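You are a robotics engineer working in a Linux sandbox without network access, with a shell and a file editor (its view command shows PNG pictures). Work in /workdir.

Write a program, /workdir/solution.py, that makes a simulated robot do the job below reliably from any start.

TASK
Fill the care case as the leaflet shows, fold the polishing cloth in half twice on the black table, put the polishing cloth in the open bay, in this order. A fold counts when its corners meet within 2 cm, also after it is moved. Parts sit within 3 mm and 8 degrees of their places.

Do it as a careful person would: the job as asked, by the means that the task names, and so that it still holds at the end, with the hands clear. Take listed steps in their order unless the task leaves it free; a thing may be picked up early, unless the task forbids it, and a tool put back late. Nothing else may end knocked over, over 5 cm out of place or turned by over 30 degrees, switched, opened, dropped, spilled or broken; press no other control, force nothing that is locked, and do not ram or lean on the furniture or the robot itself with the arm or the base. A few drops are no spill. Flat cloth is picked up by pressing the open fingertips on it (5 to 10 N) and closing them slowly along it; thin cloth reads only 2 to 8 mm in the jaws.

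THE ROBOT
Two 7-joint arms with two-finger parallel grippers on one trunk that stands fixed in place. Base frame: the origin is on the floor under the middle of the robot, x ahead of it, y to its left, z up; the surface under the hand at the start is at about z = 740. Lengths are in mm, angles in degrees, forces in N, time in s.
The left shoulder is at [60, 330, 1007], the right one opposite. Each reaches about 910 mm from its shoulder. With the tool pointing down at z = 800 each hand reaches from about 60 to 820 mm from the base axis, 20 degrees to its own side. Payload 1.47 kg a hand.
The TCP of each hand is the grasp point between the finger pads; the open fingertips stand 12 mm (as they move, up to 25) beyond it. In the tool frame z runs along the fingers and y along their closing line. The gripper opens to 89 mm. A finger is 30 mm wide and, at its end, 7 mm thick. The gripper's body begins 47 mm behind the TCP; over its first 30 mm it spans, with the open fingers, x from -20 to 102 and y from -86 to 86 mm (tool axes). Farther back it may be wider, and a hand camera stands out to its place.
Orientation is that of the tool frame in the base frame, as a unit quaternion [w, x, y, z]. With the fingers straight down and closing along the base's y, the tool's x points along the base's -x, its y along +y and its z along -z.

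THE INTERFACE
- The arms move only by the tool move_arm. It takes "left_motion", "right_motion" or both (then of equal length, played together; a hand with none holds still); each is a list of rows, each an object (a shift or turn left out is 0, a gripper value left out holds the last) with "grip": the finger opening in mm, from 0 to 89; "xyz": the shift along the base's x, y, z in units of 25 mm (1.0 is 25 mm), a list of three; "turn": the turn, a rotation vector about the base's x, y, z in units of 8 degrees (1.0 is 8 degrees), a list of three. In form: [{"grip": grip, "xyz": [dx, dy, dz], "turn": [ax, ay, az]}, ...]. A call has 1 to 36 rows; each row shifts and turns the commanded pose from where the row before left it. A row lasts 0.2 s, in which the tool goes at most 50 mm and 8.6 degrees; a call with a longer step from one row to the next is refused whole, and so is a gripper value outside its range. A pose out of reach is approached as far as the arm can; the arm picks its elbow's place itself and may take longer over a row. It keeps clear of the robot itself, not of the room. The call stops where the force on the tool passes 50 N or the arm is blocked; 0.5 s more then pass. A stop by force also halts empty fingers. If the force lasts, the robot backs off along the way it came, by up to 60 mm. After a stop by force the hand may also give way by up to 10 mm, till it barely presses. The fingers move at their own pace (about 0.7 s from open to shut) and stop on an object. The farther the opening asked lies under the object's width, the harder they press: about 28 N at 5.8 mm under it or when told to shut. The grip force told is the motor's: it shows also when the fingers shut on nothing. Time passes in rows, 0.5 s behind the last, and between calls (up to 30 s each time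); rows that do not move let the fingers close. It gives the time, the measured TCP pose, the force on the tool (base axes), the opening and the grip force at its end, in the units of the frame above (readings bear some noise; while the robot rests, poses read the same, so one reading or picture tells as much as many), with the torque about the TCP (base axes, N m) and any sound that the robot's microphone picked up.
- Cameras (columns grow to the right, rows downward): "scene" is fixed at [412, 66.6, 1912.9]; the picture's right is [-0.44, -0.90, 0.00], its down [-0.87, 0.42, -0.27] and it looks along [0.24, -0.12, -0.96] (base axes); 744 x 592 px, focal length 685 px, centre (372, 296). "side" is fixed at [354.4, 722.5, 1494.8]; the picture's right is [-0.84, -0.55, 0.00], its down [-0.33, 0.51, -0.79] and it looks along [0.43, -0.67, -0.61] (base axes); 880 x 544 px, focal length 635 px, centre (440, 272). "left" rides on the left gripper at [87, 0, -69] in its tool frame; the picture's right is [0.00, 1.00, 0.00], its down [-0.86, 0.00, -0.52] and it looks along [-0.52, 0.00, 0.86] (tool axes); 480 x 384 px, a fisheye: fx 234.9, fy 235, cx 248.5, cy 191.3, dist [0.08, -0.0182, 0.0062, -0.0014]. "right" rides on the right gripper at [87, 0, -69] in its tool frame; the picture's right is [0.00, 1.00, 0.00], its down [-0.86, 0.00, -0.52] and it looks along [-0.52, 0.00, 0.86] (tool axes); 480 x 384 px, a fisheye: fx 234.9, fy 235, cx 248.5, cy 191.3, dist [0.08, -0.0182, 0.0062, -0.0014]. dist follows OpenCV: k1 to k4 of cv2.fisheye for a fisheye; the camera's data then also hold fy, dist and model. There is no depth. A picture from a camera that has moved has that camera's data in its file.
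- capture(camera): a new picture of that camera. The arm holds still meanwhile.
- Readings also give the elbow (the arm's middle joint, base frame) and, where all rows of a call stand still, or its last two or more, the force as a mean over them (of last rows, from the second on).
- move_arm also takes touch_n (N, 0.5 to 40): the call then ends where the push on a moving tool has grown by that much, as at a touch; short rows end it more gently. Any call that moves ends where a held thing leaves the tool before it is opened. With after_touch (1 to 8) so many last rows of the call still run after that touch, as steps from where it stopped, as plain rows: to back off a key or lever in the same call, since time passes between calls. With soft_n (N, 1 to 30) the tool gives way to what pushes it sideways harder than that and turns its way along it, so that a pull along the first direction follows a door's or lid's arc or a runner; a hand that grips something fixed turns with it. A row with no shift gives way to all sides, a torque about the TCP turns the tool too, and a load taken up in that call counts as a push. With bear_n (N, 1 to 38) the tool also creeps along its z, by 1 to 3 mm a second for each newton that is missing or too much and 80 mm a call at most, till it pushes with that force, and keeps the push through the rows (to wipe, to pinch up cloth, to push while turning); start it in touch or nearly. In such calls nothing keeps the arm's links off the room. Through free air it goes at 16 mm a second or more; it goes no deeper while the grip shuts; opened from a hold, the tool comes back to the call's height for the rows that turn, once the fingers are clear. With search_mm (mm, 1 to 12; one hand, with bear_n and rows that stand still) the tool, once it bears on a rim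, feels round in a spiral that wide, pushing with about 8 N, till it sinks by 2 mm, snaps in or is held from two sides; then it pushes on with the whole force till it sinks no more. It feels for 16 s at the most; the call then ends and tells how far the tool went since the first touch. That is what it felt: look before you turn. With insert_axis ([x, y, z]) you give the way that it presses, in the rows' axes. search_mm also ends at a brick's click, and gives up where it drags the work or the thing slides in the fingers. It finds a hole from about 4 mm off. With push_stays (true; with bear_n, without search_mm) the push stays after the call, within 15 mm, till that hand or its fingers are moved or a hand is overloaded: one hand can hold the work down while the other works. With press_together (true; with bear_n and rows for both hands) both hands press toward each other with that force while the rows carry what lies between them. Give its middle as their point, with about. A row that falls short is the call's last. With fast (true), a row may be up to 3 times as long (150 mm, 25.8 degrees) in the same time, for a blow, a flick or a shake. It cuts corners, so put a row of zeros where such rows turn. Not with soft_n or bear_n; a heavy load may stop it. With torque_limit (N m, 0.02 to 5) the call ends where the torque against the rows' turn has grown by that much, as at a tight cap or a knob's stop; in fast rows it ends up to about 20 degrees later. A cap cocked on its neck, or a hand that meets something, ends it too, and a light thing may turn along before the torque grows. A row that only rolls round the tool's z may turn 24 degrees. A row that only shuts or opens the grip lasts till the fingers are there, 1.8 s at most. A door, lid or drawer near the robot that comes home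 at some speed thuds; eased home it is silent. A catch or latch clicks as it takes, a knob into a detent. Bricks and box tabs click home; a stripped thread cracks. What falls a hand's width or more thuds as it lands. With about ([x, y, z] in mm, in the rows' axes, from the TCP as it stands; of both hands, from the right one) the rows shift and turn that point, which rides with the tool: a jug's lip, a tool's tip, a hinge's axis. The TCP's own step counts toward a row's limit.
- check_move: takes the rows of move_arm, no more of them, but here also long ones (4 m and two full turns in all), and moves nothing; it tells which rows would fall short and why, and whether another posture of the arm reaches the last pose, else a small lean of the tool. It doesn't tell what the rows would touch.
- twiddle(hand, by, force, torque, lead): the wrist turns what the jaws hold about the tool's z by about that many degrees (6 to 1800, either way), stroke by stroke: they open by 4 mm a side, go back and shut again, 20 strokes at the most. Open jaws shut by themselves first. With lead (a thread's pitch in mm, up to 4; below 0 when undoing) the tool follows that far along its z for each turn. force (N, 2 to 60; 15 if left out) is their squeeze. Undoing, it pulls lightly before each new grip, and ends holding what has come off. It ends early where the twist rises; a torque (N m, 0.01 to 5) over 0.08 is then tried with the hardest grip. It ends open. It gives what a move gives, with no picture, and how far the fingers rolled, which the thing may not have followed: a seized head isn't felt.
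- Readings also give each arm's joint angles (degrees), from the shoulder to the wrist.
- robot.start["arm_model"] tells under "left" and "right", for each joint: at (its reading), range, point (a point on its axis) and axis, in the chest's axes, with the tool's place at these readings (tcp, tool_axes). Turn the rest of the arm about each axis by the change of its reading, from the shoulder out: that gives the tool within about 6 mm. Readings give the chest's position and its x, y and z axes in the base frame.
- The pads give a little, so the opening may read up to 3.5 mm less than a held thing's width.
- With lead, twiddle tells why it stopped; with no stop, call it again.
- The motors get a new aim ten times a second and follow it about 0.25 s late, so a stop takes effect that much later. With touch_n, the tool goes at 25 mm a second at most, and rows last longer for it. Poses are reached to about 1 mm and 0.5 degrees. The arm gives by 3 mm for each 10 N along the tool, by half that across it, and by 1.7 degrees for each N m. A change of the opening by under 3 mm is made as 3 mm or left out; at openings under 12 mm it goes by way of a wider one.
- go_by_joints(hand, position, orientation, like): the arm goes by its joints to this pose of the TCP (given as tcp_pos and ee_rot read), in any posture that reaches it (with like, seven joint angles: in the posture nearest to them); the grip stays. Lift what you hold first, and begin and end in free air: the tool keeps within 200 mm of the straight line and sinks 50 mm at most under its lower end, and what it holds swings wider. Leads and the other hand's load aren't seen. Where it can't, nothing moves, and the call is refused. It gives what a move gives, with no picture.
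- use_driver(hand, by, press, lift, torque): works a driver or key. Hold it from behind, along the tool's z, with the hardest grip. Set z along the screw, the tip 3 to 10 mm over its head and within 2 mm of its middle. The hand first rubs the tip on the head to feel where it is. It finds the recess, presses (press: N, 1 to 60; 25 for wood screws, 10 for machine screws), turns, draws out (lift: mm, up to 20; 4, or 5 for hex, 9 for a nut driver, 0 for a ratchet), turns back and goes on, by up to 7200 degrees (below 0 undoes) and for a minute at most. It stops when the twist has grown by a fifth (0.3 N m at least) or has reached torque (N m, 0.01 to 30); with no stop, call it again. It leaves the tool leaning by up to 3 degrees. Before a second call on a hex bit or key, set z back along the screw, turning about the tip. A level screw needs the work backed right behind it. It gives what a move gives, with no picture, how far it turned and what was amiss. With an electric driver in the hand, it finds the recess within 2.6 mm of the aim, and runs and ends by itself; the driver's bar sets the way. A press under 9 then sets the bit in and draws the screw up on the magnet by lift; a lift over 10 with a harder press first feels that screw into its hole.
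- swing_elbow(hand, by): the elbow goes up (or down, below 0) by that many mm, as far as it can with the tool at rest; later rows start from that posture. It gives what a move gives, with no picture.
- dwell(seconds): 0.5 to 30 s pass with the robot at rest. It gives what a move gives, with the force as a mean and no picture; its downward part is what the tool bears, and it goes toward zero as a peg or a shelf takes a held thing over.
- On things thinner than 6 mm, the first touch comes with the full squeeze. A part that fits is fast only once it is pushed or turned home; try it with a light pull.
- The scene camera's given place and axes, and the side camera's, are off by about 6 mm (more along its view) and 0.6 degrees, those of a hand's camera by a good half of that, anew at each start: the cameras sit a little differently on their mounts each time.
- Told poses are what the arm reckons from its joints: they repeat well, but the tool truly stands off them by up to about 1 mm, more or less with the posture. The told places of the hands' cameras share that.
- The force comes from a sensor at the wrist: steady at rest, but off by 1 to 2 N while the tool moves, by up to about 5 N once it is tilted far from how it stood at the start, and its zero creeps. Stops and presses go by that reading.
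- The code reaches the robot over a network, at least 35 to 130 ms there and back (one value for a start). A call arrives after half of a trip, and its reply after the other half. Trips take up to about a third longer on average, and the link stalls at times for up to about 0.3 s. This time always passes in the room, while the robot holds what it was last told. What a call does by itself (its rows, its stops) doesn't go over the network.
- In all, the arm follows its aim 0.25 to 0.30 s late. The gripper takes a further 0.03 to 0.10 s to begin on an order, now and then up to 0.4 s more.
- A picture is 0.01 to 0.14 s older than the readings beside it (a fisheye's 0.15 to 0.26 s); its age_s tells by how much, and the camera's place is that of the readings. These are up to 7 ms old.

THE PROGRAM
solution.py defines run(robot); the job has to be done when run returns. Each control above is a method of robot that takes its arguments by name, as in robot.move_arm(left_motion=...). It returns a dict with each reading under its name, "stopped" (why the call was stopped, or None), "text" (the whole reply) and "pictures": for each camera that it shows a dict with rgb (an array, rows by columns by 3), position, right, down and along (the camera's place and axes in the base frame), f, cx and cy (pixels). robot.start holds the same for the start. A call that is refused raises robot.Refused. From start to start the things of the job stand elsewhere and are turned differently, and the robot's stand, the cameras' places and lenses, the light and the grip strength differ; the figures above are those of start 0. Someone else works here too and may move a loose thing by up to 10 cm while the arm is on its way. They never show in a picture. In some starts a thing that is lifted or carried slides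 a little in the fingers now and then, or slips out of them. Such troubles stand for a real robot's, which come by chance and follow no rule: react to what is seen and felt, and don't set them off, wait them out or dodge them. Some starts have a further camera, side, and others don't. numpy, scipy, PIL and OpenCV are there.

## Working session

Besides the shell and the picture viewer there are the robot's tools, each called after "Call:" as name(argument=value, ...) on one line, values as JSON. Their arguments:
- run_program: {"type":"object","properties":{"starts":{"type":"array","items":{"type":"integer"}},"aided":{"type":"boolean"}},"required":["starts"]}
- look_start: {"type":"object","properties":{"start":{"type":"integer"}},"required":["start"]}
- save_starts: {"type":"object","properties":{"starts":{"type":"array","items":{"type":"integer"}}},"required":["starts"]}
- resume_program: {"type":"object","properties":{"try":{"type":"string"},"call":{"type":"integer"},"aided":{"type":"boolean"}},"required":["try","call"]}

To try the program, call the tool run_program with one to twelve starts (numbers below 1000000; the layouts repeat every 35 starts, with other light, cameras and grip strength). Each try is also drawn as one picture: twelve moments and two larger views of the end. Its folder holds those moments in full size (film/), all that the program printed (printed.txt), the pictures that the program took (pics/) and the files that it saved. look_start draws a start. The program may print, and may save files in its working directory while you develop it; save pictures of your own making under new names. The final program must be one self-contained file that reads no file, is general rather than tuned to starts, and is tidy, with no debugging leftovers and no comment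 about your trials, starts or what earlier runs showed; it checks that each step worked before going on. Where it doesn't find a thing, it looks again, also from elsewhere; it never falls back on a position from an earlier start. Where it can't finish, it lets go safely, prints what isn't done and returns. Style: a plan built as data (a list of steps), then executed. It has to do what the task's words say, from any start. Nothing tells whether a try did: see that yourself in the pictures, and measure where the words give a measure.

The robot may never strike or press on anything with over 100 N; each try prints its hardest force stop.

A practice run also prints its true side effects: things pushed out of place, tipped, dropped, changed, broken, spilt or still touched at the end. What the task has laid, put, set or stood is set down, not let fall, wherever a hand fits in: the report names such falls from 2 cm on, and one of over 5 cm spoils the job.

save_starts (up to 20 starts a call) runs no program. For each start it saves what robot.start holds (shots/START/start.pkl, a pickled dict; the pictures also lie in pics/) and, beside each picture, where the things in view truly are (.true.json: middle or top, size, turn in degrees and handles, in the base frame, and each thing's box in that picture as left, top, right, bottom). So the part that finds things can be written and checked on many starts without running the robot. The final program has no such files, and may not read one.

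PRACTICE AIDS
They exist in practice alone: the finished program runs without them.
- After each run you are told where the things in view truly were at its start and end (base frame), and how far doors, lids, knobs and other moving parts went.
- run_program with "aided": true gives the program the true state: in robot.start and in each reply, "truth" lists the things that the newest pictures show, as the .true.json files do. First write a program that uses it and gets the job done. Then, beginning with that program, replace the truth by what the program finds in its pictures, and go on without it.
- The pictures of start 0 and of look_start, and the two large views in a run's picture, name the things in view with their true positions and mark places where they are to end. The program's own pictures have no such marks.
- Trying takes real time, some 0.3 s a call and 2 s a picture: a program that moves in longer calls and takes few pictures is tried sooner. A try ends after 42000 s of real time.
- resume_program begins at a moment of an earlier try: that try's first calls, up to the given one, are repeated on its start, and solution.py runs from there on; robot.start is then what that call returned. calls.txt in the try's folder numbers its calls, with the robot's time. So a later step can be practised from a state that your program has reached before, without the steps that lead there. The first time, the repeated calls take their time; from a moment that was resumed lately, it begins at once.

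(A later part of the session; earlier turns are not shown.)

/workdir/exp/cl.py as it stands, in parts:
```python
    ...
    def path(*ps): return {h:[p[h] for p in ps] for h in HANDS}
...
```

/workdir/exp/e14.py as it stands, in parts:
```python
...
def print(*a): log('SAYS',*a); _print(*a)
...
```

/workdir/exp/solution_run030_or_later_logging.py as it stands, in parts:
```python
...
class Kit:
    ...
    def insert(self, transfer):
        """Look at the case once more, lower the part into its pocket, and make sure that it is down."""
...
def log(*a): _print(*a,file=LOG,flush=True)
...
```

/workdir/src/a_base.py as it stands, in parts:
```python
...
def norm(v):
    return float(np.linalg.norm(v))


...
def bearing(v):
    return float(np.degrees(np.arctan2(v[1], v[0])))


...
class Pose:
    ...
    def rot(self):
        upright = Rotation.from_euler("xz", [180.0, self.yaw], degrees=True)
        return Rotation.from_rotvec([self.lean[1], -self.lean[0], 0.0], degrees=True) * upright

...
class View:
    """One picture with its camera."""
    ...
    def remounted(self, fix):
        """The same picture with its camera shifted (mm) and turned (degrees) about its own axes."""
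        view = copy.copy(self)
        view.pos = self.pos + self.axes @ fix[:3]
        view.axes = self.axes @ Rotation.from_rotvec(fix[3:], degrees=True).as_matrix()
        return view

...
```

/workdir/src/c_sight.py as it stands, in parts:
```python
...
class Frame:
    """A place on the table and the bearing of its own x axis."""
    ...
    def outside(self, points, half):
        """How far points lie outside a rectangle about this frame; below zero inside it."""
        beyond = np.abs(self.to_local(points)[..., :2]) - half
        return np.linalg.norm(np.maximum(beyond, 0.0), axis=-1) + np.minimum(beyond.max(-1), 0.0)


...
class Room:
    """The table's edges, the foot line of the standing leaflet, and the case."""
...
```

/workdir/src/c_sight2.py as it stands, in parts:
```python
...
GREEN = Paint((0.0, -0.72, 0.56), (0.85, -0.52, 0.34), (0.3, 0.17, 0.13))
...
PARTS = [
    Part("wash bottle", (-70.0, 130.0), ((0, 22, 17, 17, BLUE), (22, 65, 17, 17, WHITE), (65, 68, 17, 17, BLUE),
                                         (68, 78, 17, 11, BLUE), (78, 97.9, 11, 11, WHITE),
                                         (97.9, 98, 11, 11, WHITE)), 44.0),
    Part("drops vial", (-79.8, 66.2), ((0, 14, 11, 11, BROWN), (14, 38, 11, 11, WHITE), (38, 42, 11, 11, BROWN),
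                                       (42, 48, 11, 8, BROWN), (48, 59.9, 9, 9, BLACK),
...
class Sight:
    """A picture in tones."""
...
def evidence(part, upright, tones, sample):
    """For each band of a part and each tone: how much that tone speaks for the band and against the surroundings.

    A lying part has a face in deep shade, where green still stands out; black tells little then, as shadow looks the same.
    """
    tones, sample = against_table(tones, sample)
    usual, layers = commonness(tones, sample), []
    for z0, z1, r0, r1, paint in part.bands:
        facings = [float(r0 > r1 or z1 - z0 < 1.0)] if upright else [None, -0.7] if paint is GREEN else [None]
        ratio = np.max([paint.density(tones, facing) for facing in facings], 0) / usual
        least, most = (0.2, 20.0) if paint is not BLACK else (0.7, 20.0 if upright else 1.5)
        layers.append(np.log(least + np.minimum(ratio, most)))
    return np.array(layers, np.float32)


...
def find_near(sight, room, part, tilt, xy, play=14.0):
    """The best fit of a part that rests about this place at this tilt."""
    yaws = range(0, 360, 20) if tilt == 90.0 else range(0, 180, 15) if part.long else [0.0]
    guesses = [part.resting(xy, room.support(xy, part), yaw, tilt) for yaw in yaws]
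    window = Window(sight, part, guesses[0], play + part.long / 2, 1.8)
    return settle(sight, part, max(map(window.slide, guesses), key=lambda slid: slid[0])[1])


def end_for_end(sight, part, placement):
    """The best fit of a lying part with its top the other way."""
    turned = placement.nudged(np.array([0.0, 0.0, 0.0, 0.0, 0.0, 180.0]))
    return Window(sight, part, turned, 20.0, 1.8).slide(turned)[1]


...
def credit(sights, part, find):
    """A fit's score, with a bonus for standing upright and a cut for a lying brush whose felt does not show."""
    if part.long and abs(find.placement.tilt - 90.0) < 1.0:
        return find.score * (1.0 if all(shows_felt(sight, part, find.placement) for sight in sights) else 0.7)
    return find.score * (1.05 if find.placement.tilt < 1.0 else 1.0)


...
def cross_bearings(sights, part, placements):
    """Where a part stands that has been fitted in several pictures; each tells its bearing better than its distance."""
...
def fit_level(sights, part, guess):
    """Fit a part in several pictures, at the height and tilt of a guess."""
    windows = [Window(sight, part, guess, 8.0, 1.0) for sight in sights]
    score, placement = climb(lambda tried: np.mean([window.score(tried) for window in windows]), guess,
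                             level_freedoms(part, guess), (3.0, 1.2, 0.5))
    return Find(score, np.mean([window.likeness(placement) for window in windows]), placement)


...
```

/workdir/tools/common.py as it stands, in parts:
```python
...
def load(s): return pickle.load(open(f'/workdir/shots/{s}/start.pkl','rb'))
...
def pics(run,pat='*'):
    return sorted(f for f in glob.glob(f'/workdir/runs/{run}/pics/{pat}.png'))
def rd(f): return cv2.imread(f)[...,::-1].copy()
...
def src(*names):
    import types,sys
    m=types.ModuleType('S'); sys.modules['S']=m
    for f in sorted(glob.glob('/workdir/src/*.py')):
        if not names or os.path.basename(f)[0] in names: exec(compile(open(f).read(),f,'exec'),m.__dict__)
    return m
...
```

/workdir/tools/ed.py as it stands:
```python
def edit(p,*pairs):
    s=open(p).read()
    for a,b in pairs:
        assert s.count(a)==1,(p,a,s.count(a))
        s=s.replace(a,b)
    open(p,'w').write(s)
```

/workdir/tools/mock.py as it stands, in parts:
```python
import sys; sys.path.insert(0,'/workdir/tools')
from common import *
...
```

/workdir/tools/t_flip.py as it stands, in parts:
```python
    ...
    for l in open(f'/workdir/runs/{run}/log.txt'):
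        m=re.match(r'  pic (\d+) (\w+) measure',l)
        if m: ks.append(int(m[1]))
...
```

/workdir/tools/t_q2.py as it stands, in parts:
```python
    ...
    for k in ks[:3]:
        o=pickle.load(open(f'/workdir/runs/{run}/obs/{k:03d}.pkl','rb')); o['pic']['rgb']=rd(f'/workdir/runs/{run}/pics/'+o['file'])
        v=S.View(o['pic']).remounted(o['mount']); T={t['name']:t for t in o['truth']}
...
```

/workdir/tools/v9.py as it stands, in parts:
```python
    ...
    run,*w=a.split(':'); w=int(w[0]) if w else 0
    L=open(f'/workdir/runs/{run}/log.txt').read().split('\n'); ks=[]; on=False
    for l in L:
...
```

```bash
cd /workdir && for f in src/*.py; do cp $f exp/old12_$(basename $f); done; cat > tools/t_brush.py <<'E'
import sys,re,types; sys.path.insert(0,'/workdir/tools')
from common import *
S=src(); P=S.PARTS[5]
part=int(sys.argv[1]); tag=sys.argv[2]
def ob(run,k):
    o=pickle.load(open(f'/workdir/runs/{run}/obs/{k:03d}.pkl','rb')); o['pic']['rgb']=rd(f'/workdir/runs/{run}/pics/'+o['file']); return o
cases=[]
for run in sorted(glob.glob('/workdir/runs/0[123][0-9]_*')):
    run=os.path.basename(run)
    if run<'023' or not os.path.exists(f'/workdir/runs/{run}/log.txt'): continue
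    ks=[];n=0
    for l in open(f'/workdir/runs/{run}/log.txt'):
        m=re.match(r'  pic (\d+) (\w+) measure',l)
        if m: ks.append(int(m[1]))
        m=re.match(r'MEASURE groove brush (\w+) True \[(.*?), (.*?), (.*?)\] tilt (\d+)',l)
        if m and n<4:
            n+=1; cases.append((run,ks[-2:],np.array([float(m[2]),float(m[3])]),int(m[5]),m[1]))
res=[]
for run,ks,xy,t,h in cases[part::2]:
    try:
        os_=[ob(run,k) for k in ks]
        r=os_[0].get('room') or dict(near=195,case=(np.array([600,-900.]),0.)); room=S.Room(r['near'],-715,775,None,S.Frame(*r['case']))
        if room.case.outside(xy,S.CASE_HALF)<10: continue
        si=[S.Sight(S.View(o['pic']).remounted(o['mount'])) for o in os_]
        guesses=[S.find_near(s,room,P,tilt,xy,30.).placement for s in si for tilt in S.TILTS]
        guesses+=[S.end_for_end(s,P,g) for s,g in zip(si,guesses[1::3])]
        fits=[S.fit_level(si,P,g) for g in guesses]
        cr={tt:max(S.credit(si,P,f) for f in fits if abs(f.placement.tilt-tt)<1) for tt in S.TILTS}
        up=S.cross_bearings(si,P,[S.find_near(s,room,P,0.,xy,20.).placement for s in si])
        T=[x for x in os_[0]['truth'] if 'brush' in x['name']]
        res.append((run,ks[-1],h,t,T and T[0]['tilt'],cr,up.pos[:2],S.bearing(up.rot.apply([1,0,0])),T and T[0]['centre'][:2],T and T[0]['yaw']))
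    except Exception as e: print(run,ks,repr(e))
pickle.dump(res,open(f'/tmp/br_{tag}{part}.pkl','wb'))
E
(OMP_NUM_THREADS=1 python3 tools/t_brush.py 0 a & OMP_NUM_THREADS=1 python3 tools/t_brush.py 1 a; wait)
python3 - <<'E'
import sys; sys.path.insert(0,'/workdir/tools')
from ed import edit
edit('/workdir/src/c_sight2.py',
("""    A lying part has a face in deep shade, where green still stands out; black tells little then, as shadow looks the same.
""","""    A side may lie in deep shade, where green still stands out. On a lying part black tells little, as shadow looks the same.
"""),
("""        facings = [float(r0 > r1 or z1 - z0 < 1.0)] if upright else [None, -0.7] if paint is GREEN else [None]
""","""        facing = float(r0 > r1 or z1 - z0 < 1.0) if upright else None
        facings = [facing, -0.7] if paint is GREEN and not facing else [facing]
"""))
E
(OMP_NUM_THREADS=1 python3 tools/t_brush.py 0 b & OMP_NUM_THREADS=1 python3 tools/t_brush.py 1 b; wait)
python3 - <<'E'
import pickle,numpy as np
A,B=({(r[0],r[1]):r for p in (0,1) for r in pickle.load(open(f'/tmp/br_{t}{p}.pkl','rb'))} for t in 'ab')
print(len(A))
ea=[];eb=[]
for k,a in sorted(A.items()):
    b=B[k]; ra,rb=a[5][90.]/a[5][0.],b[5][90.]/b[5][0.]
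    if a[3] or ra>.9 or rb>.9 or (b[5][180.]/b[5][0.])>.9: print(k,a[2],'said',a[3],'true',a[4],'lying/up %.2f -> %.2f'%(ra,rb),'down %.2f -> %.2f'%(a[5][180.]/a[5][0.],b[5][180.]/b[5][0.]))
    if a[8] and a[4]==0:
        ea.append([np.linalg.norm(a[6]-a[8]),abs((a[7]-a[9]+90)%180-90)]); eb.append([np.linalg.norm(b[6]-b[8]),abs((b[7]-b[9]+90)%180-90)])
print(len(ea),np.mean(ea,0),np.max(ea,0),np.mean(eb,0),np.max(eb,0))
E
```

```text
026_start205 [45, 46] TypeError("'NoneType' object is not subscriptable")
026_start206 [38, 39] TypeError("'NoneType' object is not subscriptable")
026_start206 [43, 44] TypeError("'NoneType' object is not subscriptable")
026_start207 [34, 35] TypeError("'NoneType' object is not subscriptable")
026_start208 [34, 35] TypeError("'NoneType' object is not subscriptable")
026_start211 [36, 37] TypeError("'NoneType' object is not subscriptable")
026_start212 [35, 36] TypeError("'NoneType' object is not subscriptable")
026_start213 [38, 39] TypeError("'NoneType' object is not subscriptable")
026_start214 [35, 36] TypeError("'NoneType' object is not subscriptable")
026_start215 [35, 36] TypeError("'NoneType' object is not subscriptable")
026_start215 [43, 44] TypeError("'NoneType' object is not subscriptable")
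028_start217 [50, 51] TypeError("'NoneType' object is not subscriptable")
028_start217 [55, 56] TypeError("'NoneType' object is not subscriptable")
028_start218 [41, 42] TypeError("'NoneType' object is not subscriptable")
028_start219 [37, 38] TypeError("'NoneType' object is not subscriptable")
028_start220 [41, 42] TypeError("'NoneType' object is not subscriptable")
028_start222 [31, 32] TypeError("'NoneType' object is not subscriptable")
028_start222 [36, 37] TypeError("'NoneType' object is not subscriptable")
028_start223 [35, 36] TypeError("'NoneType' object is not subscriptable")
028_start224 [31, 32] TypeError("'NoneType' object is not subscriptable")
028_start225 [39, 40] TypeError("'NoneType' object is not subscriptable")
028_start226 [33, 34] TypeError("'NoneType' object is not subscriptable")
028_start227 [39, 40] TypeError("'NoneType' object is not subscriptable")
028_start248 [35, 36] TypeError("'NoneType' object is not subscriptable")
028_start248 [40, 41] TypeError("'NoneType' object is not subscriptable")
030_start228 [44, 45] TypeError("'NoneType' object is not subscriptable")
030_start229 [35, 36] TypeError("'NoneType' object is not subscriptable")
030_start230 [36, 37] TypeError("'NoneType' object is not subscriptable")
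030_start231 [35, 36] TypeError("'NoneType' object is not subscriptable")
030_start232 [35, 36] TypeError("'NoneType' object is not subscriptable")
030_start233 [50, 51] TypeError("'NoneType' object is not subscriptable")
030_start234 [39, 40] TypeError("'NoneType' object is not subscriptable")
030_start235 [96, 97] TypeError("'NoneType' object is not subscriptable")
030_start238 [33, 34] TypeError("'NoneType' object is not subscriptable")
030_start283 [40, 41] TypeError("'NoneType' object is not subscriptable")
030_start283 [45, 46] TypeError("'NoneType' object is not subscriptable")
026_start206 [36, 37] TypeError("'NoneType' object is not subscriptable")
026_start206 [41, 42] TypeError("'NoneType' object is not subscriptable")
026_start207 [32, 33] TypeError("'NoneType' object is not subscriptable")
026_start208 [31, 32] TypeError("'NoneType' object is not subscriptable")
026_start209 [35, 36] TypeError("'NoneType' object is not subscriptable")
026_start211 [38, 39] TypeError("'NoneType' object is not subscriptable")
026_start212 [37, 38] TypeError("'NoneType' object is not subscriptable")
026_start213 [40, 41] TypeError("'NoneType' object is not subscriptable")
026_start214 [37, 38] TypeError("'NoneType' object is not subscriptable")
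026_start215 [41, 42] TypeError("'NoneType' object is not subscriptable")
026_start216 [31, 32] TypeError("'NoneType' object is not subscriptable")
028_start217 [53, 54] TypeError("'NoneType' object is not subscriptable")
028_start218 [39, 40] TypeError("'NoneType' object is not subscriptable")
028_start219 [35, 36] TypeError("'NoneType' object is not subscriptable")
028_start220 [39, 40] TypeError("'NoneType' object is not subscriptable")
028_start221 [33, 34] TypeError("'NoneType' object is not subscriptable")
028_start222 [34, 35] TypeError("'NoneType' object is not subscriptable")
028_start222 [39, 40] TypeError("'NoneType' object is not subscriptable")
028_start223 [37, 38] TypeError("'NoneType' object is not subscriptable")
028_start225 [36, 37] TypeError("'NoneType' object is not subscriptable")
028_start225 [41, 42] TypeError("'NoneType' object is not subscriptable")
028_start226 [35, 36] TypeError("'NoneType' object is not subscriptable")
028_start227 [41, 42] TypeError("'NoneType' object is not subscriptable")
028_start248 [37, 38] TypeError("'NoneType' object is not subscriptable")
028_start248 [42, 43] TypeError("'NoneType' object is not subscriptable")
030_start228 [46, 47] TypeError("'NoneType' object is not subscriptable")
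030_start230 [34, 35] TypeError("'NoneType' object is not subscriptable")
030_start231 [33, 34] TypeError("'NoneType' object is not subscriptable")
030_start232 [33, 34] TypeError("'NoneType' object is not subscriptable")
030_start233 [48, 49] TypeError("'NoneType' object is not subscriptable")
030_start234 [37, 38] TypeError("'NoneType' object is not subscriptable")
030_start235 [94, 95] TypeError("'NoneType' object is not subscriptable")
030_start236 [33, 34] TypeError("'NoneType' object is not subscriptable")
030_start238 [35, 36] TypeError("'NoneType' object is not subscriptable")
030_start283 [42, 43] TypeError("'NoneType' object is not subscriptable")
030_start283 [47, 48] TypeError("'NoneType' object is not subscriptable")
026_start206 [36, 37] TypeError("'NoneType' object is not subscriptable")
026_start206 [41, 42] TypeError("'NoneType' object is not subscriptable")
026_start207 [32, 33] TypeError("'NoneType' object is not subscriptable")
026_start208 [31, 32] TypeError("'NoneType' object is not subscriptable")
026_start209 [35, 36] TypeError("'NoneType' object is not subscriptable")
026_start211 [38, 39] TypeError("'NoneType' object is not subscriptable")
026_start212 [37, 38] TypeError("'NoneType' object is not subscriptable")
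026_start213 [40, 41] TypeError("'NoneType' object is not subscriptable")
026_start214 [37, 38] TypeError("'NoneType' object is not subscriptable")
026_start215 [41, 42] TypeError("'NoneType' object is not subscriptable")
026_start216 [31, 32] TypeError("'NoneType' object is not subscriptable")
028_start217 [53, 54] TypeError("'NoneType' object is not subscriptable")
028_start218 [39, 40] TypeError("'NoneType' object is not subscriptable")
028_start219 [35, 36] TypeError("'NoneType' object is not subscriptable")
028_start220 [39, 40] TypeError("'NoneType' object is not subscriptable")
028_start221 [33, 34] TypeError("'NoneType' object is not subscriptable")
028_start222 [34, 35] TypeError("'NoneType' object is not subscriptable")
028_start222 [39, 40] TypeError("'NoneType' object is not subscriptable")
028_start223 [37, 38] TypeError("'NoneType' object is not subscriptable")
028_start225 [36, 37] TypeError("'NoneType' object is not subscriptable")
028_start225 [41, 42] TypeError("'NoneType' object is not subscriptable")
028_start226 [35, 36] TypeError("'NoneType' object is not subscriptable")
028_start227 [41, 42] TypeError("'NoneType' object is not subscriptable")
028_start248 [37, 38] TypeError("'NoneType' object is not subscriptable")
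028_start248 [42, 43] TypeError("'NoneType' object is not subscriptable")
030_start228 [46, 47] TypeError("'NoneType' object is not subscriptable")
030_start230 [34, 35] TypeError("'NoneType' object is not subscriptable")
030_start231 [33, 34] TypeError("'NoneType' object is not subscriptable")
030_start232 [33, 34] TypeError("'NoneType' object is not subscriptable")
030_start233 [48, 49] TypeError("'NoneType' object is not subscriptable")
030_start234 [37, 38] TypeError("'NoneType' object is not subscriptable")
030_start235 [94, 95] TypeError("'NoneType' object is not subscriptable")
030_start236 [33, 34] TypeError("'NoneType' object is not subscriptable")
030_start238 [35, 36] TypeError("'NoneType' object is not subscriptable")
030_start283 [42, 43] TypeError("'NoneType' object is not subscriptable")
030_start283 [47, 48] TypeError("'NoneType' object is not subscriptable")
026_start205 [45, 46] TypeError("'NoneType' object is not subscriptable")
026_start206 [38, 39] TypeError("'NoneType' object is not subscriptable")
026_start206 [43, 44] TypeError("'NoneType' object is not subscriptable")
026_start207 [34, 35] TypeError("'NoneType' object is not subscriptable")
026_start208 [34, 35] TypeError("'NoneType' object is not subscriptable")
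026_start211 [36, 37] TypeError("'NoneType' object is not subscriptable")
026_start212 [35, 36] TypeError("'NoneType' object is not subscriptable")
026_start213 [38, 39] TypeError("'NoneType' object is not subscriptable")
026_start214 [35, 36] TypeError("'NoneType' object is not subscriptable")
026_start215 [35, 36] TypeError("'NoneType' object is not subscriptable")
026_start215 [43, 44] TypeError("'NoneType' object is not subscriptable")
028_start217 [50, 51] TypeError("'NoneType' object is not subscriptable")
028_start217 [55, 56] TypeError("'NoneType' object is not subscriptable")
028_start218 [41, 42] TypeError("'NoneType' object is not subscriptable")
028_start219 [37, 38] TypeError("'NoneType' object is not subscriptable")
028_start220 [41, 42] TypeError("'NoneType' object is not subscriptable")
028_start222 [31, 32] TypeError("'NoneType' object is not subscriptable")
028_start222 [36, 37] TypeError("'NoneType' object is not subscriptable")
028_start223 [35, 36] TypeError("'NoneType' object is not subscriptable")
028_start224 [31, 32] TypeError("'NoneType' object is not subscriptable")
028_start225 [39, 40] TypeError("'NoneType' object is not subscriptable")
028_start226 [33, 34] TypeError("'NoneType' object is not subscriptable")
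028_start227 [39, 40] TypeError("'NoneType' object is not subscriptable")
028_start248 [35, 36] TypeError("'NoneType' object is not subscriptable")
028_start248 [40, 41] TypeError("'NoneType' object is not subscriptable")
030_start228 [44, 45] TypeError("'NoneType' object is not subscriptable")
030_start229 [35, 36] TypeError("'NoneType' object is not subscriptable")
030_start230 [36, 37] TypeError("'NoneType' object is not subscriptable")
030_start231 [35, 36] TypeError("'NoneType' object is not subscriptable")
030_start232 [35, 36] TypeError("'NoneType' object is not subscriptable")
030_start233 [50, 51] TypeError("'NoneType' object is not subscriptable")
030_start234 [39, 40] TypeError("'NoneType' object is not subscriptable")
030_start235 [96, 97] TypeError("'NoneType' object is not subscriptable")
030_start238 [33, 34] TypeError("'NoneType' object is not subscriptable")
030_start283 [40, 41] TypeError("'NoneType' object is not subscriptable")
030_start283 [45, 46] TypeError("'NoneType' object is not subscriptable")
18
('033_start38', 45) right said 0 true 0 lying/up 1.03 -> 0.87 down 0.22 -> 0.18
('033_start73', 43) right said 0 true 0 lying/up 0.93 -> 0.81 down 0.07 -> 0.06
('033_start99', 43) left said 90 true 0 lying/up 1.09 -> 0.87 down 0.23 -> 0.18
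18 [2.26198425 0.96666667] [6.56514717 3.2       ] [2.3499661  0.87777778] [6.7947413 3.2      ]
[ WARN:0@0.668] global loadsave.cpp:275 findDecoder imread_('/workdir/runs/026_start206/pics/204_left.png'): can't open/read file: check file path/integrity
[ WARN:0@0.664] global loadsave.cpp:275 findDecoder imread_('/workdir/runs/026_start205/pics/290_right.png'): can't open/read file: check file path/integrity
[ WARN:0@0.673] global loadsave.cpp:275 findDecoder imread_('/workdir/runs/026_start206/pics/245_left.png'): can't open/read file: check file path/integrity
[ WARN:0@0.668] global loadsave.cpp:275 findDecoder imread_('/workdir/runs/026_start206/pics/229_right.png'): can't open/read file: check file path/integrity
[ WARN:0@0.671] global loadsave.cpp:275 findDecoder imread_('/workdir/runs/026_start206/pics/261_right.png'): can't open/read file: check file path/integrity
[ WARN:0@0.677] global loadsave.cpp:275 findDecoder imread_('/workdir/runs/026_start207/pics/205_left.png'): can't open/read file: check file path/integrity
[ WARN:0@0.673] global loadsave.cpp:275 findDecoder imread_('/workdir/runs/026_start207/pics/227_right.png'): can't open/read file: check file path/integrity
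[ WARN:0@0.679] global loadsave.cpp:275 findDecoder imread_('/workdir/runs/026_start208/pics/181_left.png'): can't open/read file: check file path/integrity
[ WARN:0@0.674] global loadsave.cpp:275 findDecoder imread_('/workdir/runs/026_start208/pics/204_right.png'): can't open/read file: check file path/integrity
[ WARN:0@0.676] global loadsave.cpp:275 findDecoder imread_('/workdir/runs/026_start211/pics/247_left.png'): can't open/read file: check file path/integrity
[ WARN:0@0.681] global loadsave.cpp:275 findDecoder imread_('/workdir/runs/026_start209/pics/226_right.png'): can't open/read file: check file path/integrity
[ WARN:0@0.678] global loadsave.cpp:275 findDecoder imread_('/workdir/runs/026_start212/pics/220_left.png'): can't open/read file: check file path/integrity
[ WARN:0@0.683] global loadsave.cpp:275 findDecoder imread_('/workdir/runs/026_start211/pics/267_right.png'): can't open/read file: check file path/integrity
[ WARN:0@0.680] global loadsave.cpp:275 findDecoder imread_('/workdir/runs/026_start213/pics/251_left.png'): can't open/read file: check file path/integrity
[ WARN:0@0.685] global loadsave.cpp:275 findDecoder imread_('/workdir/runs/026_start212/pics/241_right.png'): can't open/read file: check file path/integrity
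[ WARN:0@0.681] global loadsave.cpp:275 findDecoder imread_('/workdir/runs/026_start214/pics/210_left.png'): can't open/read file: check file path/integrity
[ WARN:0@0.686] global loadsave.cpp:275 findDecoder imread_('/workdir/runs/026_start213/pics/272_right.png'): can't open/read file: check file path/integrity
[ WARN:0@0.688] global loadsave.cpp:275 findDecoder imread_('/workdir/runs/026_start214/pics/232_right.png'): can't open/read file: check file path/integrity
[ WARN:0@0.684] global loadsave.cpp:275 findDecoder imread_('/workdir/runs/026_start215/pics/231_right.png'): can't open/read file: check file path/integrity
[ WARN:0@0.690] global loadsave.cpp:275 findDecoder imread_('/workdir/runs/026_start215/pics/302_right.png'): can't open/read file: check file path/integrity
[ WARN:0@0.685] global loadsave.cpp:275 findDecoder imread_('/workdir/runs/026_start215/pics/322_right.png'): can't open/read file: check file path/integrity
[ WARN:0@0.691] global loadsave.cpp:275 findDecoder imread_('/workdir/runs/026_start216/pics/187_right.png'): can't open/read file: check file path/integrity
[ WARN:0@0.687] global loadsave.cpp:275 findDecoder imread_('/workdir/runs/028_start217/pics/330_left.png'): can't open/read file: check file path/integrity
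[ WARN:0@0.693] global loadsave.cpp:275 findDecoder imread_('/workdir/runs/028_start217/pics/351_left.png'): can't open/read file: check file path/integrity
[ WARN:0@0.690] global loadsave.cpp:275 findDecoder imread_('/workdir/runs/028_start217/pics/357_right.png'): can't open/read file: check file path/integrity
[ WARN:0@0.692] global loadsave.cpp:275 findDecoder imread_('/workdir/runs/028_start218/pics/268_right.png'): can't open/read file: check file path/integrity
[ WARN:0@0.698] global loadsave.cpp:275 findDecoder imread_('/workdir/runs/028_start218/pics/244_left.png'): can't open/read file: check file path/integrity
[ WARN:0@0.694] global loadsave.cpp:275 findDecoder imread_('/workdir/runs/028_start219/pics/253_right.png'): can't open/read file: check file path/integrity
[ WARN:0@0.700] global loadsave.cpp:275 findDecoder imread_('/workdir/runs/028_start219/pics/233_left.png'): can't open/read file: check file path/integrity
[ WARN:0@0.701] global loadsave.cpp:275 findDecoder imread_('/workdir/runs/028_start220/pics/270_left.png'): can't open/read file: check file path/integrity
[ WARN:0@0.696] global loadsave.cpp:275 findDecoder imread_('/workdir/runs/028_start220/pics/290_right.png'): can't open/read file: check file path/integrity
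[ WARN:0@0.705] global loadsave.cpp:275 findDecoder imread_('/workdir/runs/028_start221/pics/212_right.png'): can't open/read file: check file path/integrity
[ WARN:0@0.701] global loadsave.cpp:275 findDecoder imread_('/workdir/runs/028_start222/pics/185_left.png'): can't open/read file: check file path/integrity
[ WARN:0@0.707] global loadsave.cpp:275 findDecoder imread_('/workdir/runs/028_start222/pics/206_left.png'): can't open/read file: check file path/integrity
[ WARN:0@0.703] global loadsave.cpp:275 findDecoder imread_('/workdir/runs/028_start222/pics/213_right.png'): can't open/read file: check file path/integrity
[ WARN:0@0.710] global loadsave.cpp:275 findDecoder imread_('/workdir/runs/028_start222/pics/234_right.png'): can't open/read file: check file path/integrity
[ WARN:0@0.713] global loadsave.cpp:275 findDecoder imread_('/workdir/runs/028_start223/pics/240_right.png'): can't open/read file: check file path/integrity
[ WARN:0@0.709] global loadsave.cpp:275 findDecoder imread_('/workdir/runs/028_start223/pics/219_left.png'): can't open/read file: check file path/integrity
[ WARN:0@0.715] global loadsave.cpp:275 findDecoder imread_('/workdir/runs/028_start225/pics/247_left.png'): can't open/read file: check file path/integrity
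[ WARN:0@0.710] global loadsave.cpp:275 findDecoder imread_('/workdir/runs/028_start224/pics/189_right.png'): can't open/read file: check file path/integrity
[ WARN:0@0.717] global loadsave.cpp:275 findDecoder imread_('/workdir/runs/028_start225/pics/287_right.png'): can't open/read file: check file path/integrity
[ WARN:0@0.718] global loadsave.cpp:275 findDecoder imread_('/workdir/runs/028_start226/pics/244_right.png'): can't open/read file: check file path/integrity
[ WARN:0@0.714] global loadsave.cpp:275 findDecoder imread_('/workdir/runs/028_start225/pics/269_left.png'): can't open/read file: check file path/integrity
[ WARN:0@0.720] global loadsave.cpp:275 findDecoder imread_('/workdir/runs/028_start227/pics/281_right.png'): can't open/read file: check file path/integrity
[ WARN:0@0.715] global loadsave.cpp:275 findDecoder imread_('/workdir/runs/028_start226/pics/222_left.png'): can't open/read file: check file path/integrity
[ WARN:0@0.722] global loadsave.cpp:275 findDecoder imread_('/workdir/runs/028_start248/pics/259_right.png'): can't open/read file: check file path/integrity
[ WARN:0@0.718] global loadsave.cpp:275 findDecoder imread_('/workdir/runs/028_start227/pics/258_left.png'): can't open/read file: check file path/integrity
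[ WARN:0@0.725] global loadsave.cpp:275 findDecoder imread_('/workdir/runs/028_start248/pics/299_right.png'): can't open/read file: check file path/integrity
[ WARN:0@0.720] global loadsave.cpp:275 findDecoder imread_('/workdir/runs/028_start248/pics/240_left.png'): can't open/read file: check file path/integrity
[ WARN:0@0.722] global loadsave.cpp:275 findDecoder imread_('/workdir/runs/028_start248/pics/277_right.png'): can't open/read file: check file path/integrity
[ WARN:0@0.728] global loadsave.cpp:275 findDecoder imread_('/workdir/runs/030_start228/pics/266_right.png'): can't open/read file: check file path/integrity
[ WARN:0@0.729] global loadsave.cpp:275 findDecoder imread_('/workdir/runs/030_start230/pics/208_left.png'): can't open/read file: check file path/integrity
[ WARN:0@0.725] global loadsave.cpp:275 findDecoder imread_('/workdir/runs/030_start228/pics/245_left.png'): can't open/read file: check file path/integrity
[ WARN:0@0.731] global loadsave.cpp:275 findDecoder imread_('/workdir/runs/030_start231/pics/204_left.png'): can't open/read file: check file path/integrity
[ WARN:0@0.727] global loadsave.cpp:275 findDecoder imread_('/workdir/runs/030_start229/pics/227_right.png'): can't open/read file: check file path/integrity
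[ WARN:0@0.728] global loadsave.cpp:275 findDecoder imread_('/workdir/runs/030_start230/pics/230_right.png'): can't open/read file: check file path/integrity
[ WARN:0@0.733] global loadsave.cpp:275 findDecoder imread_('/workdir/runs/030_start232/pics/203_left.png'): can't open/read file: check file path/integrity
[ WARN:0@0.730] global loadsave.cpp:275 findDecoder imread_('/workdir/runs/030_start231/pics/224_right.png'): can't open/read file: check file path/integrity
[ WARN:0@0.735] global loadsave.cpp:275 findDecoder imread_('/workdir/runs/030_start233/pics/309_left.png'): can't open/read file: check file path/integrity
[ WARN:0@0.731] global loadsave.cpp:275 findDecoder imread_('/workdir/runs/030_start232/pics/223_right.png'): can't open/read file: check file path/integrity
[ WARN:0@0.734] global loadsave.cpp:275 findDecoder imread_('/workdir/runs/030_start233/pics/330_right.png'): can't open/read file: check file path/integrity
< truncated lines 62-85 >
...s/244_left.png'): can't open/read file: check file path/integrity
[ WARN:0@0.334] global loadsave.cpp:275 findDecoder imread_('/workdir/runs/028_start219/pics/233_left.png'): can't open/read file: check file path/integrity
[ WARN:0@0.334] global loadsave.cpp:275 findDecoder imread_('/workdir/runs/028_start220/pics/270_left.png'): can't open/read file: check file path/integrity
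[ WARN:0@0.334] global loadsave.cpp:275 findDecoder imread_('/workdir/runs/028_start221/pics/212_right.png'): can't open/read file: check file path/integrity
[ WARN:0@0.334] global loadsave.cpp:275 findDecoder imread_('/workdir/runs/028_start222/pics/206_left.png'): can't open/read file: check file path/integrity
[ WARN:0@0.334] global loadsave.cpp:275 findDecoder imread_('/workdir/runs/028_start222/pics/234_right.png'): can't open/read file: check file path/integrity
[ WARN:0@0.334] global loadsave.cpp:275 findDecoder imread_('/workdir/runs/028_start223/pics/240_right.png'): can't open/read file: check file path/integrity
[ WARN:0@0.334] global loadsave.cpp:275 findDecoder imread_('/workdir/runs/028_start225/pics/247_left.png'): can't open/read file: check file path/integrity
[ WARN:0@0.334] global loadsave.cpp:275 findDecoder imread_('/workdir/runs/028_start225/pics/287_right.png'): can't open/read file: check file path/integrity
[ WARN:0@0.334] global loadsave.cpp:275 findDecoder imread_('/workdir/runs/028_start226/pics/244_right.png'): can't open/read file: check file path/integrity
[ WARN:0@0.334] global loadsave.cpp:275 findDecoder imread_('/workdir/runs/028_start227/pics/281_right.png'): can't open/read file: check file path/integrity
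[ WARN:0@0.334] global loadsave.cpp:275 findDecoder imread_('/workdir/runs/028_start248/pics/259_right.png'): can't open/read file: check file path/integrity
[ WARN:0@0.334] global loadsave.cpp:275 findDecoder imread_('/workdir/runs/028_start248/pics/299_right.png'): can't open/read file: check file path/integrity
[ WARN:0@0.334] global loadsave.cpp:275 findDecoder imread_('/workdir/runs/030_start228/pics/266_right.png'): can't open/read file: check file path/integrity
[ WARN:0@0.334] global loadsave.cpp:275 findDecoder imread_('/workdir/runs/030_start230/pics/208_left.png'): can't open/read file: check file path/integrity
[ WARN:0@0.334] global loadsave.cpp:275 findDecoder imread_('/workdir/runs/030_start231/pics/204_left.png'): can't open/read file: check file path/integrity
[ WARN:0@0.334] global loadsave.cpp:275 findDecoder imread_('/workdir/runs/030_start232/pics/203_left.png'): can't open/read file: check file path/integrity
[ WARN:0@0.334] global loadsave.cpp:275 findDecoder imread_('/workdir/runs/030_start233/pics/309_left.png'): can't open/read file: check file path/integrity
[ WARN:0@0.334] global loadsave.cpp:275 findDecoder imread_('/workdir/runs/030_start234/pics/249_left.png'): can't open/read file: check file path/integrity
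[ WARN:0@0.335] global loadsave.cpp:275 findDecoder imread_('/workdir/runs/030_start235/pics/430_left.png'): can't open/read file: check file path/integrity
[ WARN:0@0.335] global loadsave.cpp:275 findDecoder imread_('/workdir/runs/030_start236/pics/204_right.png'): can't open/read file: check file path/integrity
[ WARN:0@0.335] global loadsave.cpp:275 findDecoder imread_('/workdir/runs/030_start238/pics/216_right.png'): can't open/read file: check file path/integrity
[ WARN:0@0.335] global loadsave.cpp:275 findDecoder imread_('/workdir/runs/030_start283/pics/278_right.png'): can't open/read file: check file path/integrity
[ WARN:0@0.335] global loadsave.cpp:275 findDecoder imread_('/workdir/runs/030_start283/pics/314_right.png'): can't open/read file: check file path/integrity
[ WARN:0@0.362] global loadsave.cpp:275 findDecoder imread_('/workdir/runs/026_start205/pics/290_right.png'): can't open/read file: check file path/integrity
[ WARN:0@0.362] global loadsave.cpp:275 findDecoder imread_('/workdir/runs/026_start206/pics/229_right.png'): can't open/read file: check file path/integrity
[ WARN:0@0.362] global loadsave.cpp:275 findDecoder imread_('/workdir/runs/026_start206/pics/261_right.png'): can't open/read file: check file path/integrity
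[ WARN:0@0.362] global loadsave.cpp:275 findDecoder imread_('/workdir/runs/026_start207/pics/227_right.png'): can't open/read file: check file path/integrity
[ WARN:0@0.362] global loadsave.cpp:275 findDecoder imread_('/workdir/runs/026_start208/pics/204_right.png'): can't open/read file: check file path/integrity
[ WARN:0@0.362] global loadsave.cpp:275 findDecoder imread_('/workdir/runs/026_start211/pics/247_left.png'): can't open/read file: check file path/integrity
[ WARN:0@0.363] global loadsave.cpp:275 findDecoder imread_('/workdir/runs/026_start212/pics/220_left.png'): can't open/read file: check file path/integrity
[ WARN:0@0.363] global loadsave.cpp:275 findDecoder imread_('/workdir/runs/026_start213/pics/251_left.png'): can't open/read file: check file path/integrity
[ WARN:0@0.363] global loadsave.cpp:275 findDecoder imread_('/workdir/runs/026_start214/pics/210_left.png'): can't open/read file: check file path/integrity
[ WARN:0@0.363] global loadsave.cpp:275 findDecoder imread_('/workdir/runs/026_start215/pics/231_right.png'): can't open/read file: check file path/integrity
[ WARN:0@0.363] global loadsave.cpp:275 findDecoder imread_('/workdir/runs/026_start215/pics/322_right.png'): can't open/read file: check file path/integrity
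[ WARN:0@0.363] global loadsave.cpp:275 findDecoder imread_('/workdir/runs/028_start217/pics/330_left.png'): can't open/read file: check file path/integrity
[ WARN:0@0.363] global loadsave.cpp:275 findDecoder imread_('/workdir/runs/028_start217/pics/357_right.png'): can't open/read file: check file path/integrity
[ WARN:0@0.363] global loadsave.cpp:275 findDecoder imread_('/workdir/runs/028_start218/pics/268_right.png'): can't open/read file: check file path/integrity
[ WARN:0@0.363] global loadsave.cpp:275 findDecoder imread_('/workdir/runs/028_start219/pics/253_right.png'): can't open/read file: check file path/integrity
[ WARN:0@0.363] global loadsave.cpp:275 findDecoder imread_('/workdir/runs/028_start220/pics/290_right.png'): can't open/read file: check file path/integrity
[ WARN:0@0.363] global loadsave.cpp:275 findDecoder imread_('/workdir/runs/028_start222/pics/185_left.png'): can't open/read file: check file path/integrity
[ WARN:0@0.363] global loadsave.cpp:275 findDecoder imread_('/workdir/runs/028_start222/pics/213_right.png'): can't open/read file: check file path/integrity
[ WARN:0@0.363] global loadsave.cpp:275 findDecoder imread_('/workdir/runs/028_start223/pics/219_left.png'): can't open/read file: check file path/integrity
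[ WARN:0@0.363] global loadsave.cpp:275 findDecoder imread_('/workdir/runs/028_start224/pics/189_right.png'): can't open/read file: check file path/integrity
[ WARN:0@0.363] global loadsave.cpp:275 findDecoder imread_('/workdir/runs/028_start225/pics/269_left.png'): can't open/read file: check file path/integrity
[ WARN:0@0.363] global loadsave.cpp:275 findDecoder imread_('/workdir/runs/028_start226/pics/222_left.png'): can't open/read file: check file path/integrity
[ WARN:0@0.363] global loadsave.cpp:275 findDecoder imread_('/workdir/runs/028_start227/pics/258_left.png'): can't open/read file: check file path/integrity
[ WARN:0@0.363] global loadsave.cpp:275 findDecoder imread_('/workdir/runs/028_start248/pics/240_left.png'): can't open/read file: check file path/integrity
[ WARN:0@0.363] global loadsave.cpp:275 findDecoder imread_('/workdir/runs/028_start248/pics/277_right.png'): can't open/read file: check file path/integrity
[ WARN:0@0.363] global loadsave.cpp:275 findDecoder imread_('/workdir/runs/030_start228/pics/245_left.png'): can't open/read file: check file path/integrity
[ WARN:0@0.363] global loadsave.cpp:275 findDecoder imread_('/workdir/runs/030_start229/pics/227_right.png'): can't open/read file: check file path/integrity
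[ WARN:0@0.363] global loadsave.cpp:275 findDecoder imread_('/workdir/runs/030_start230/pics/230_right.png'): can't open/read file: check file path/integrity
[ WARN:0@0.363] global loadsave.cpp:275 findDecoder imread_('/workdir/runs/030_start231/pics/224_right.png'): can't open/read file: check file path/integrity
[ WARN:0@0.363] global loadsave.cpp:275 findDecoder imread_('/workdir/runs/030_start232/pics/223_right.png'): can't open/read file: check file path/integrity
[ WARN:0@0.363] global loadsave.cpp:275 findDecoder imread_('/workdir/runs/030_start233/pics/330_right.png'): can't open/read file: check file path/integrity
[ WARN:0@0.363] global loadsave.cpp:275 findDecoder imread_('/workdir/runs/030_start234/pics/270_right.png'): can't open/read file: check file path/integrity
[ WARN:0@0.363] global loadsave.cpp:275 findDecoder imread_('/workdir/runs/030_start235/pics/450_right.png'): can't open/read file: check file path/integrity
[ WARN:0@0.363] global loadsave.cpp:275 findDecoder imread_('/workdir/runs/030_start238/pics/195_left.png'): can't open/read file: check file path/integrity
[ WARN:0@0.364] global loadsave.cpp:275 findDecoder imread_('/workdir/runs/030_start283/pics/259_left.png'): can't open/read file: check file path/integrity
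[ WARN:0@0.364] global loadsave.cpp:275 findDecoder imread_('/workdir/runs/030_start283/pics/296_left.png'): can't open/read file: check file path/integrity
```

```bash
cd /workdir && head -20 tools/v10.py; ls runs/028_start222 | head; ls runs/028_start222/pics | head -5; ls runs/028_start222/pics | wc -l; ls runs/031_start243/pics | wc -l; df -h /workdir | tail -1; ls /tmp/*.pkl
```

```text
from common import *
import sys
S=src(); ims=[]
def ob(run,k):
    o=pickle.load(open(f'/workdir/runs/{run}/obs/{k:03d}.pkl','rb')); o['pic']['rgb']=rd(f'/workdir/runs/{run}/pics/'+o['file']); return o
if __name__=='__main__':
  for a in sys.argv[1:]:
    run,ks=a.split(':')
    for k in ks.split(','):
        o=ob(run,int(k)); ims.append(label(((o['pic']['rgb']/255.)**.8*255).astype(np.uint8),f'{run[-3:]}:{k} {o["cam"]} {o["tag"]}'))
  save('a.png',tile(ims,3))
calls.txt
film.png
log.txt
obs
printed.txt
solution.py
0
126
/dev/vda        252G  2.7G   79G   4% /
/tmp/br_a0.pkl
/tmp/br_a1.pkl
/tmp/br_b0.pkl
/tmp/br_b1.pkl
/tmp/ex0.pkl
/tmp/ex1.pkl
/tmp/pd.pkl
/tmp/px.pkl
/tmp/sp0.pkl
/tmp/sp1.pklls: cannot access 'runs/028_start222/pics': No such file or directory
ls: cannot access 'runs/028_start222/pics': No such file or directory
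```

```bash
cd /workdir && python3 - <<'E' 2>&1 | tail -30
import pickle,numpy as np
R=pickle.load(open('/tmp/ex0.pkl','rb'))+pickle.load(open('/tmp/ex1.pkl','rb'))
out=[]
for run,k,h,t,rows in R:
    up=max(r[3] for r in rows if r[0]==0); ly=max(r[3] for r in rows if r[0]==90)
    out.append((t,round(ly/up,2),run,k,h))
for o in sorted(out):
    if o[0] or o[1]>1.0: print(o)
print(len(out))
E
grep -l "groove brush" runs/031_*/printed.txt; grep -h "left the tool" runs/031_*/printed.txt | cut -c1-60
```

```text
(0, np.float64(1.04), '026_start213', 41, 'right')
(0, np.float64(1.04), '028_start248', 36, 'left')
(0, np.float64(1.14), '028_start218', 40, 'left')
(0, np.float64(1.23), '028_start221', 34, 'right')
(90, np.float64(1.07), '028_start248', 41, 'right')
(90, np.float64(1.12), '026_start206', 42, 'left')
(90, np.float64(1.21), '028_start248', 49, 'left')
(90, np.float64(1.26), '028_start222', 48, 'right')
(90, np.float64(1.29), '028_start222', 44, 'right')
(90, np.float64(1.3), '028_start222', 40, 'right')
(90, np.float64(1.36), '028_start222', 46, 'left')
(90, np.float64(1.39), '028_start222', 42, 'left')
(90, np.float64(1.54), '028_start248', 45, 'left')
(90, np.float64(1.79), '026_start206', 44, 'right')
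(90, np.float64(1.87), '028_start248', 51, 'right')
(90, np.float64(1.9), '028_start248', 47, 'right')
(90, np.float64(2.64), '028_start248', 43, 'right')
58
runs/031_start239/printed.txt
runs/031_start243/printed.txt
seat the groove brush: stopped in row 4 (right hand): the he
seat the bubble level: stopped in row 7 (left hand): the hel
seat the bubble level: stopped in row 5 (right hand): the he
seat the drops vial: stopped in row 6 (left hand): the held 
seat the singles adapter: stopped in row 6 (right hand): the
seat the bubble level: stopped in row 5 (right hand): the he
seat the singles adapter: stopped in row 4 (right hand): the
```

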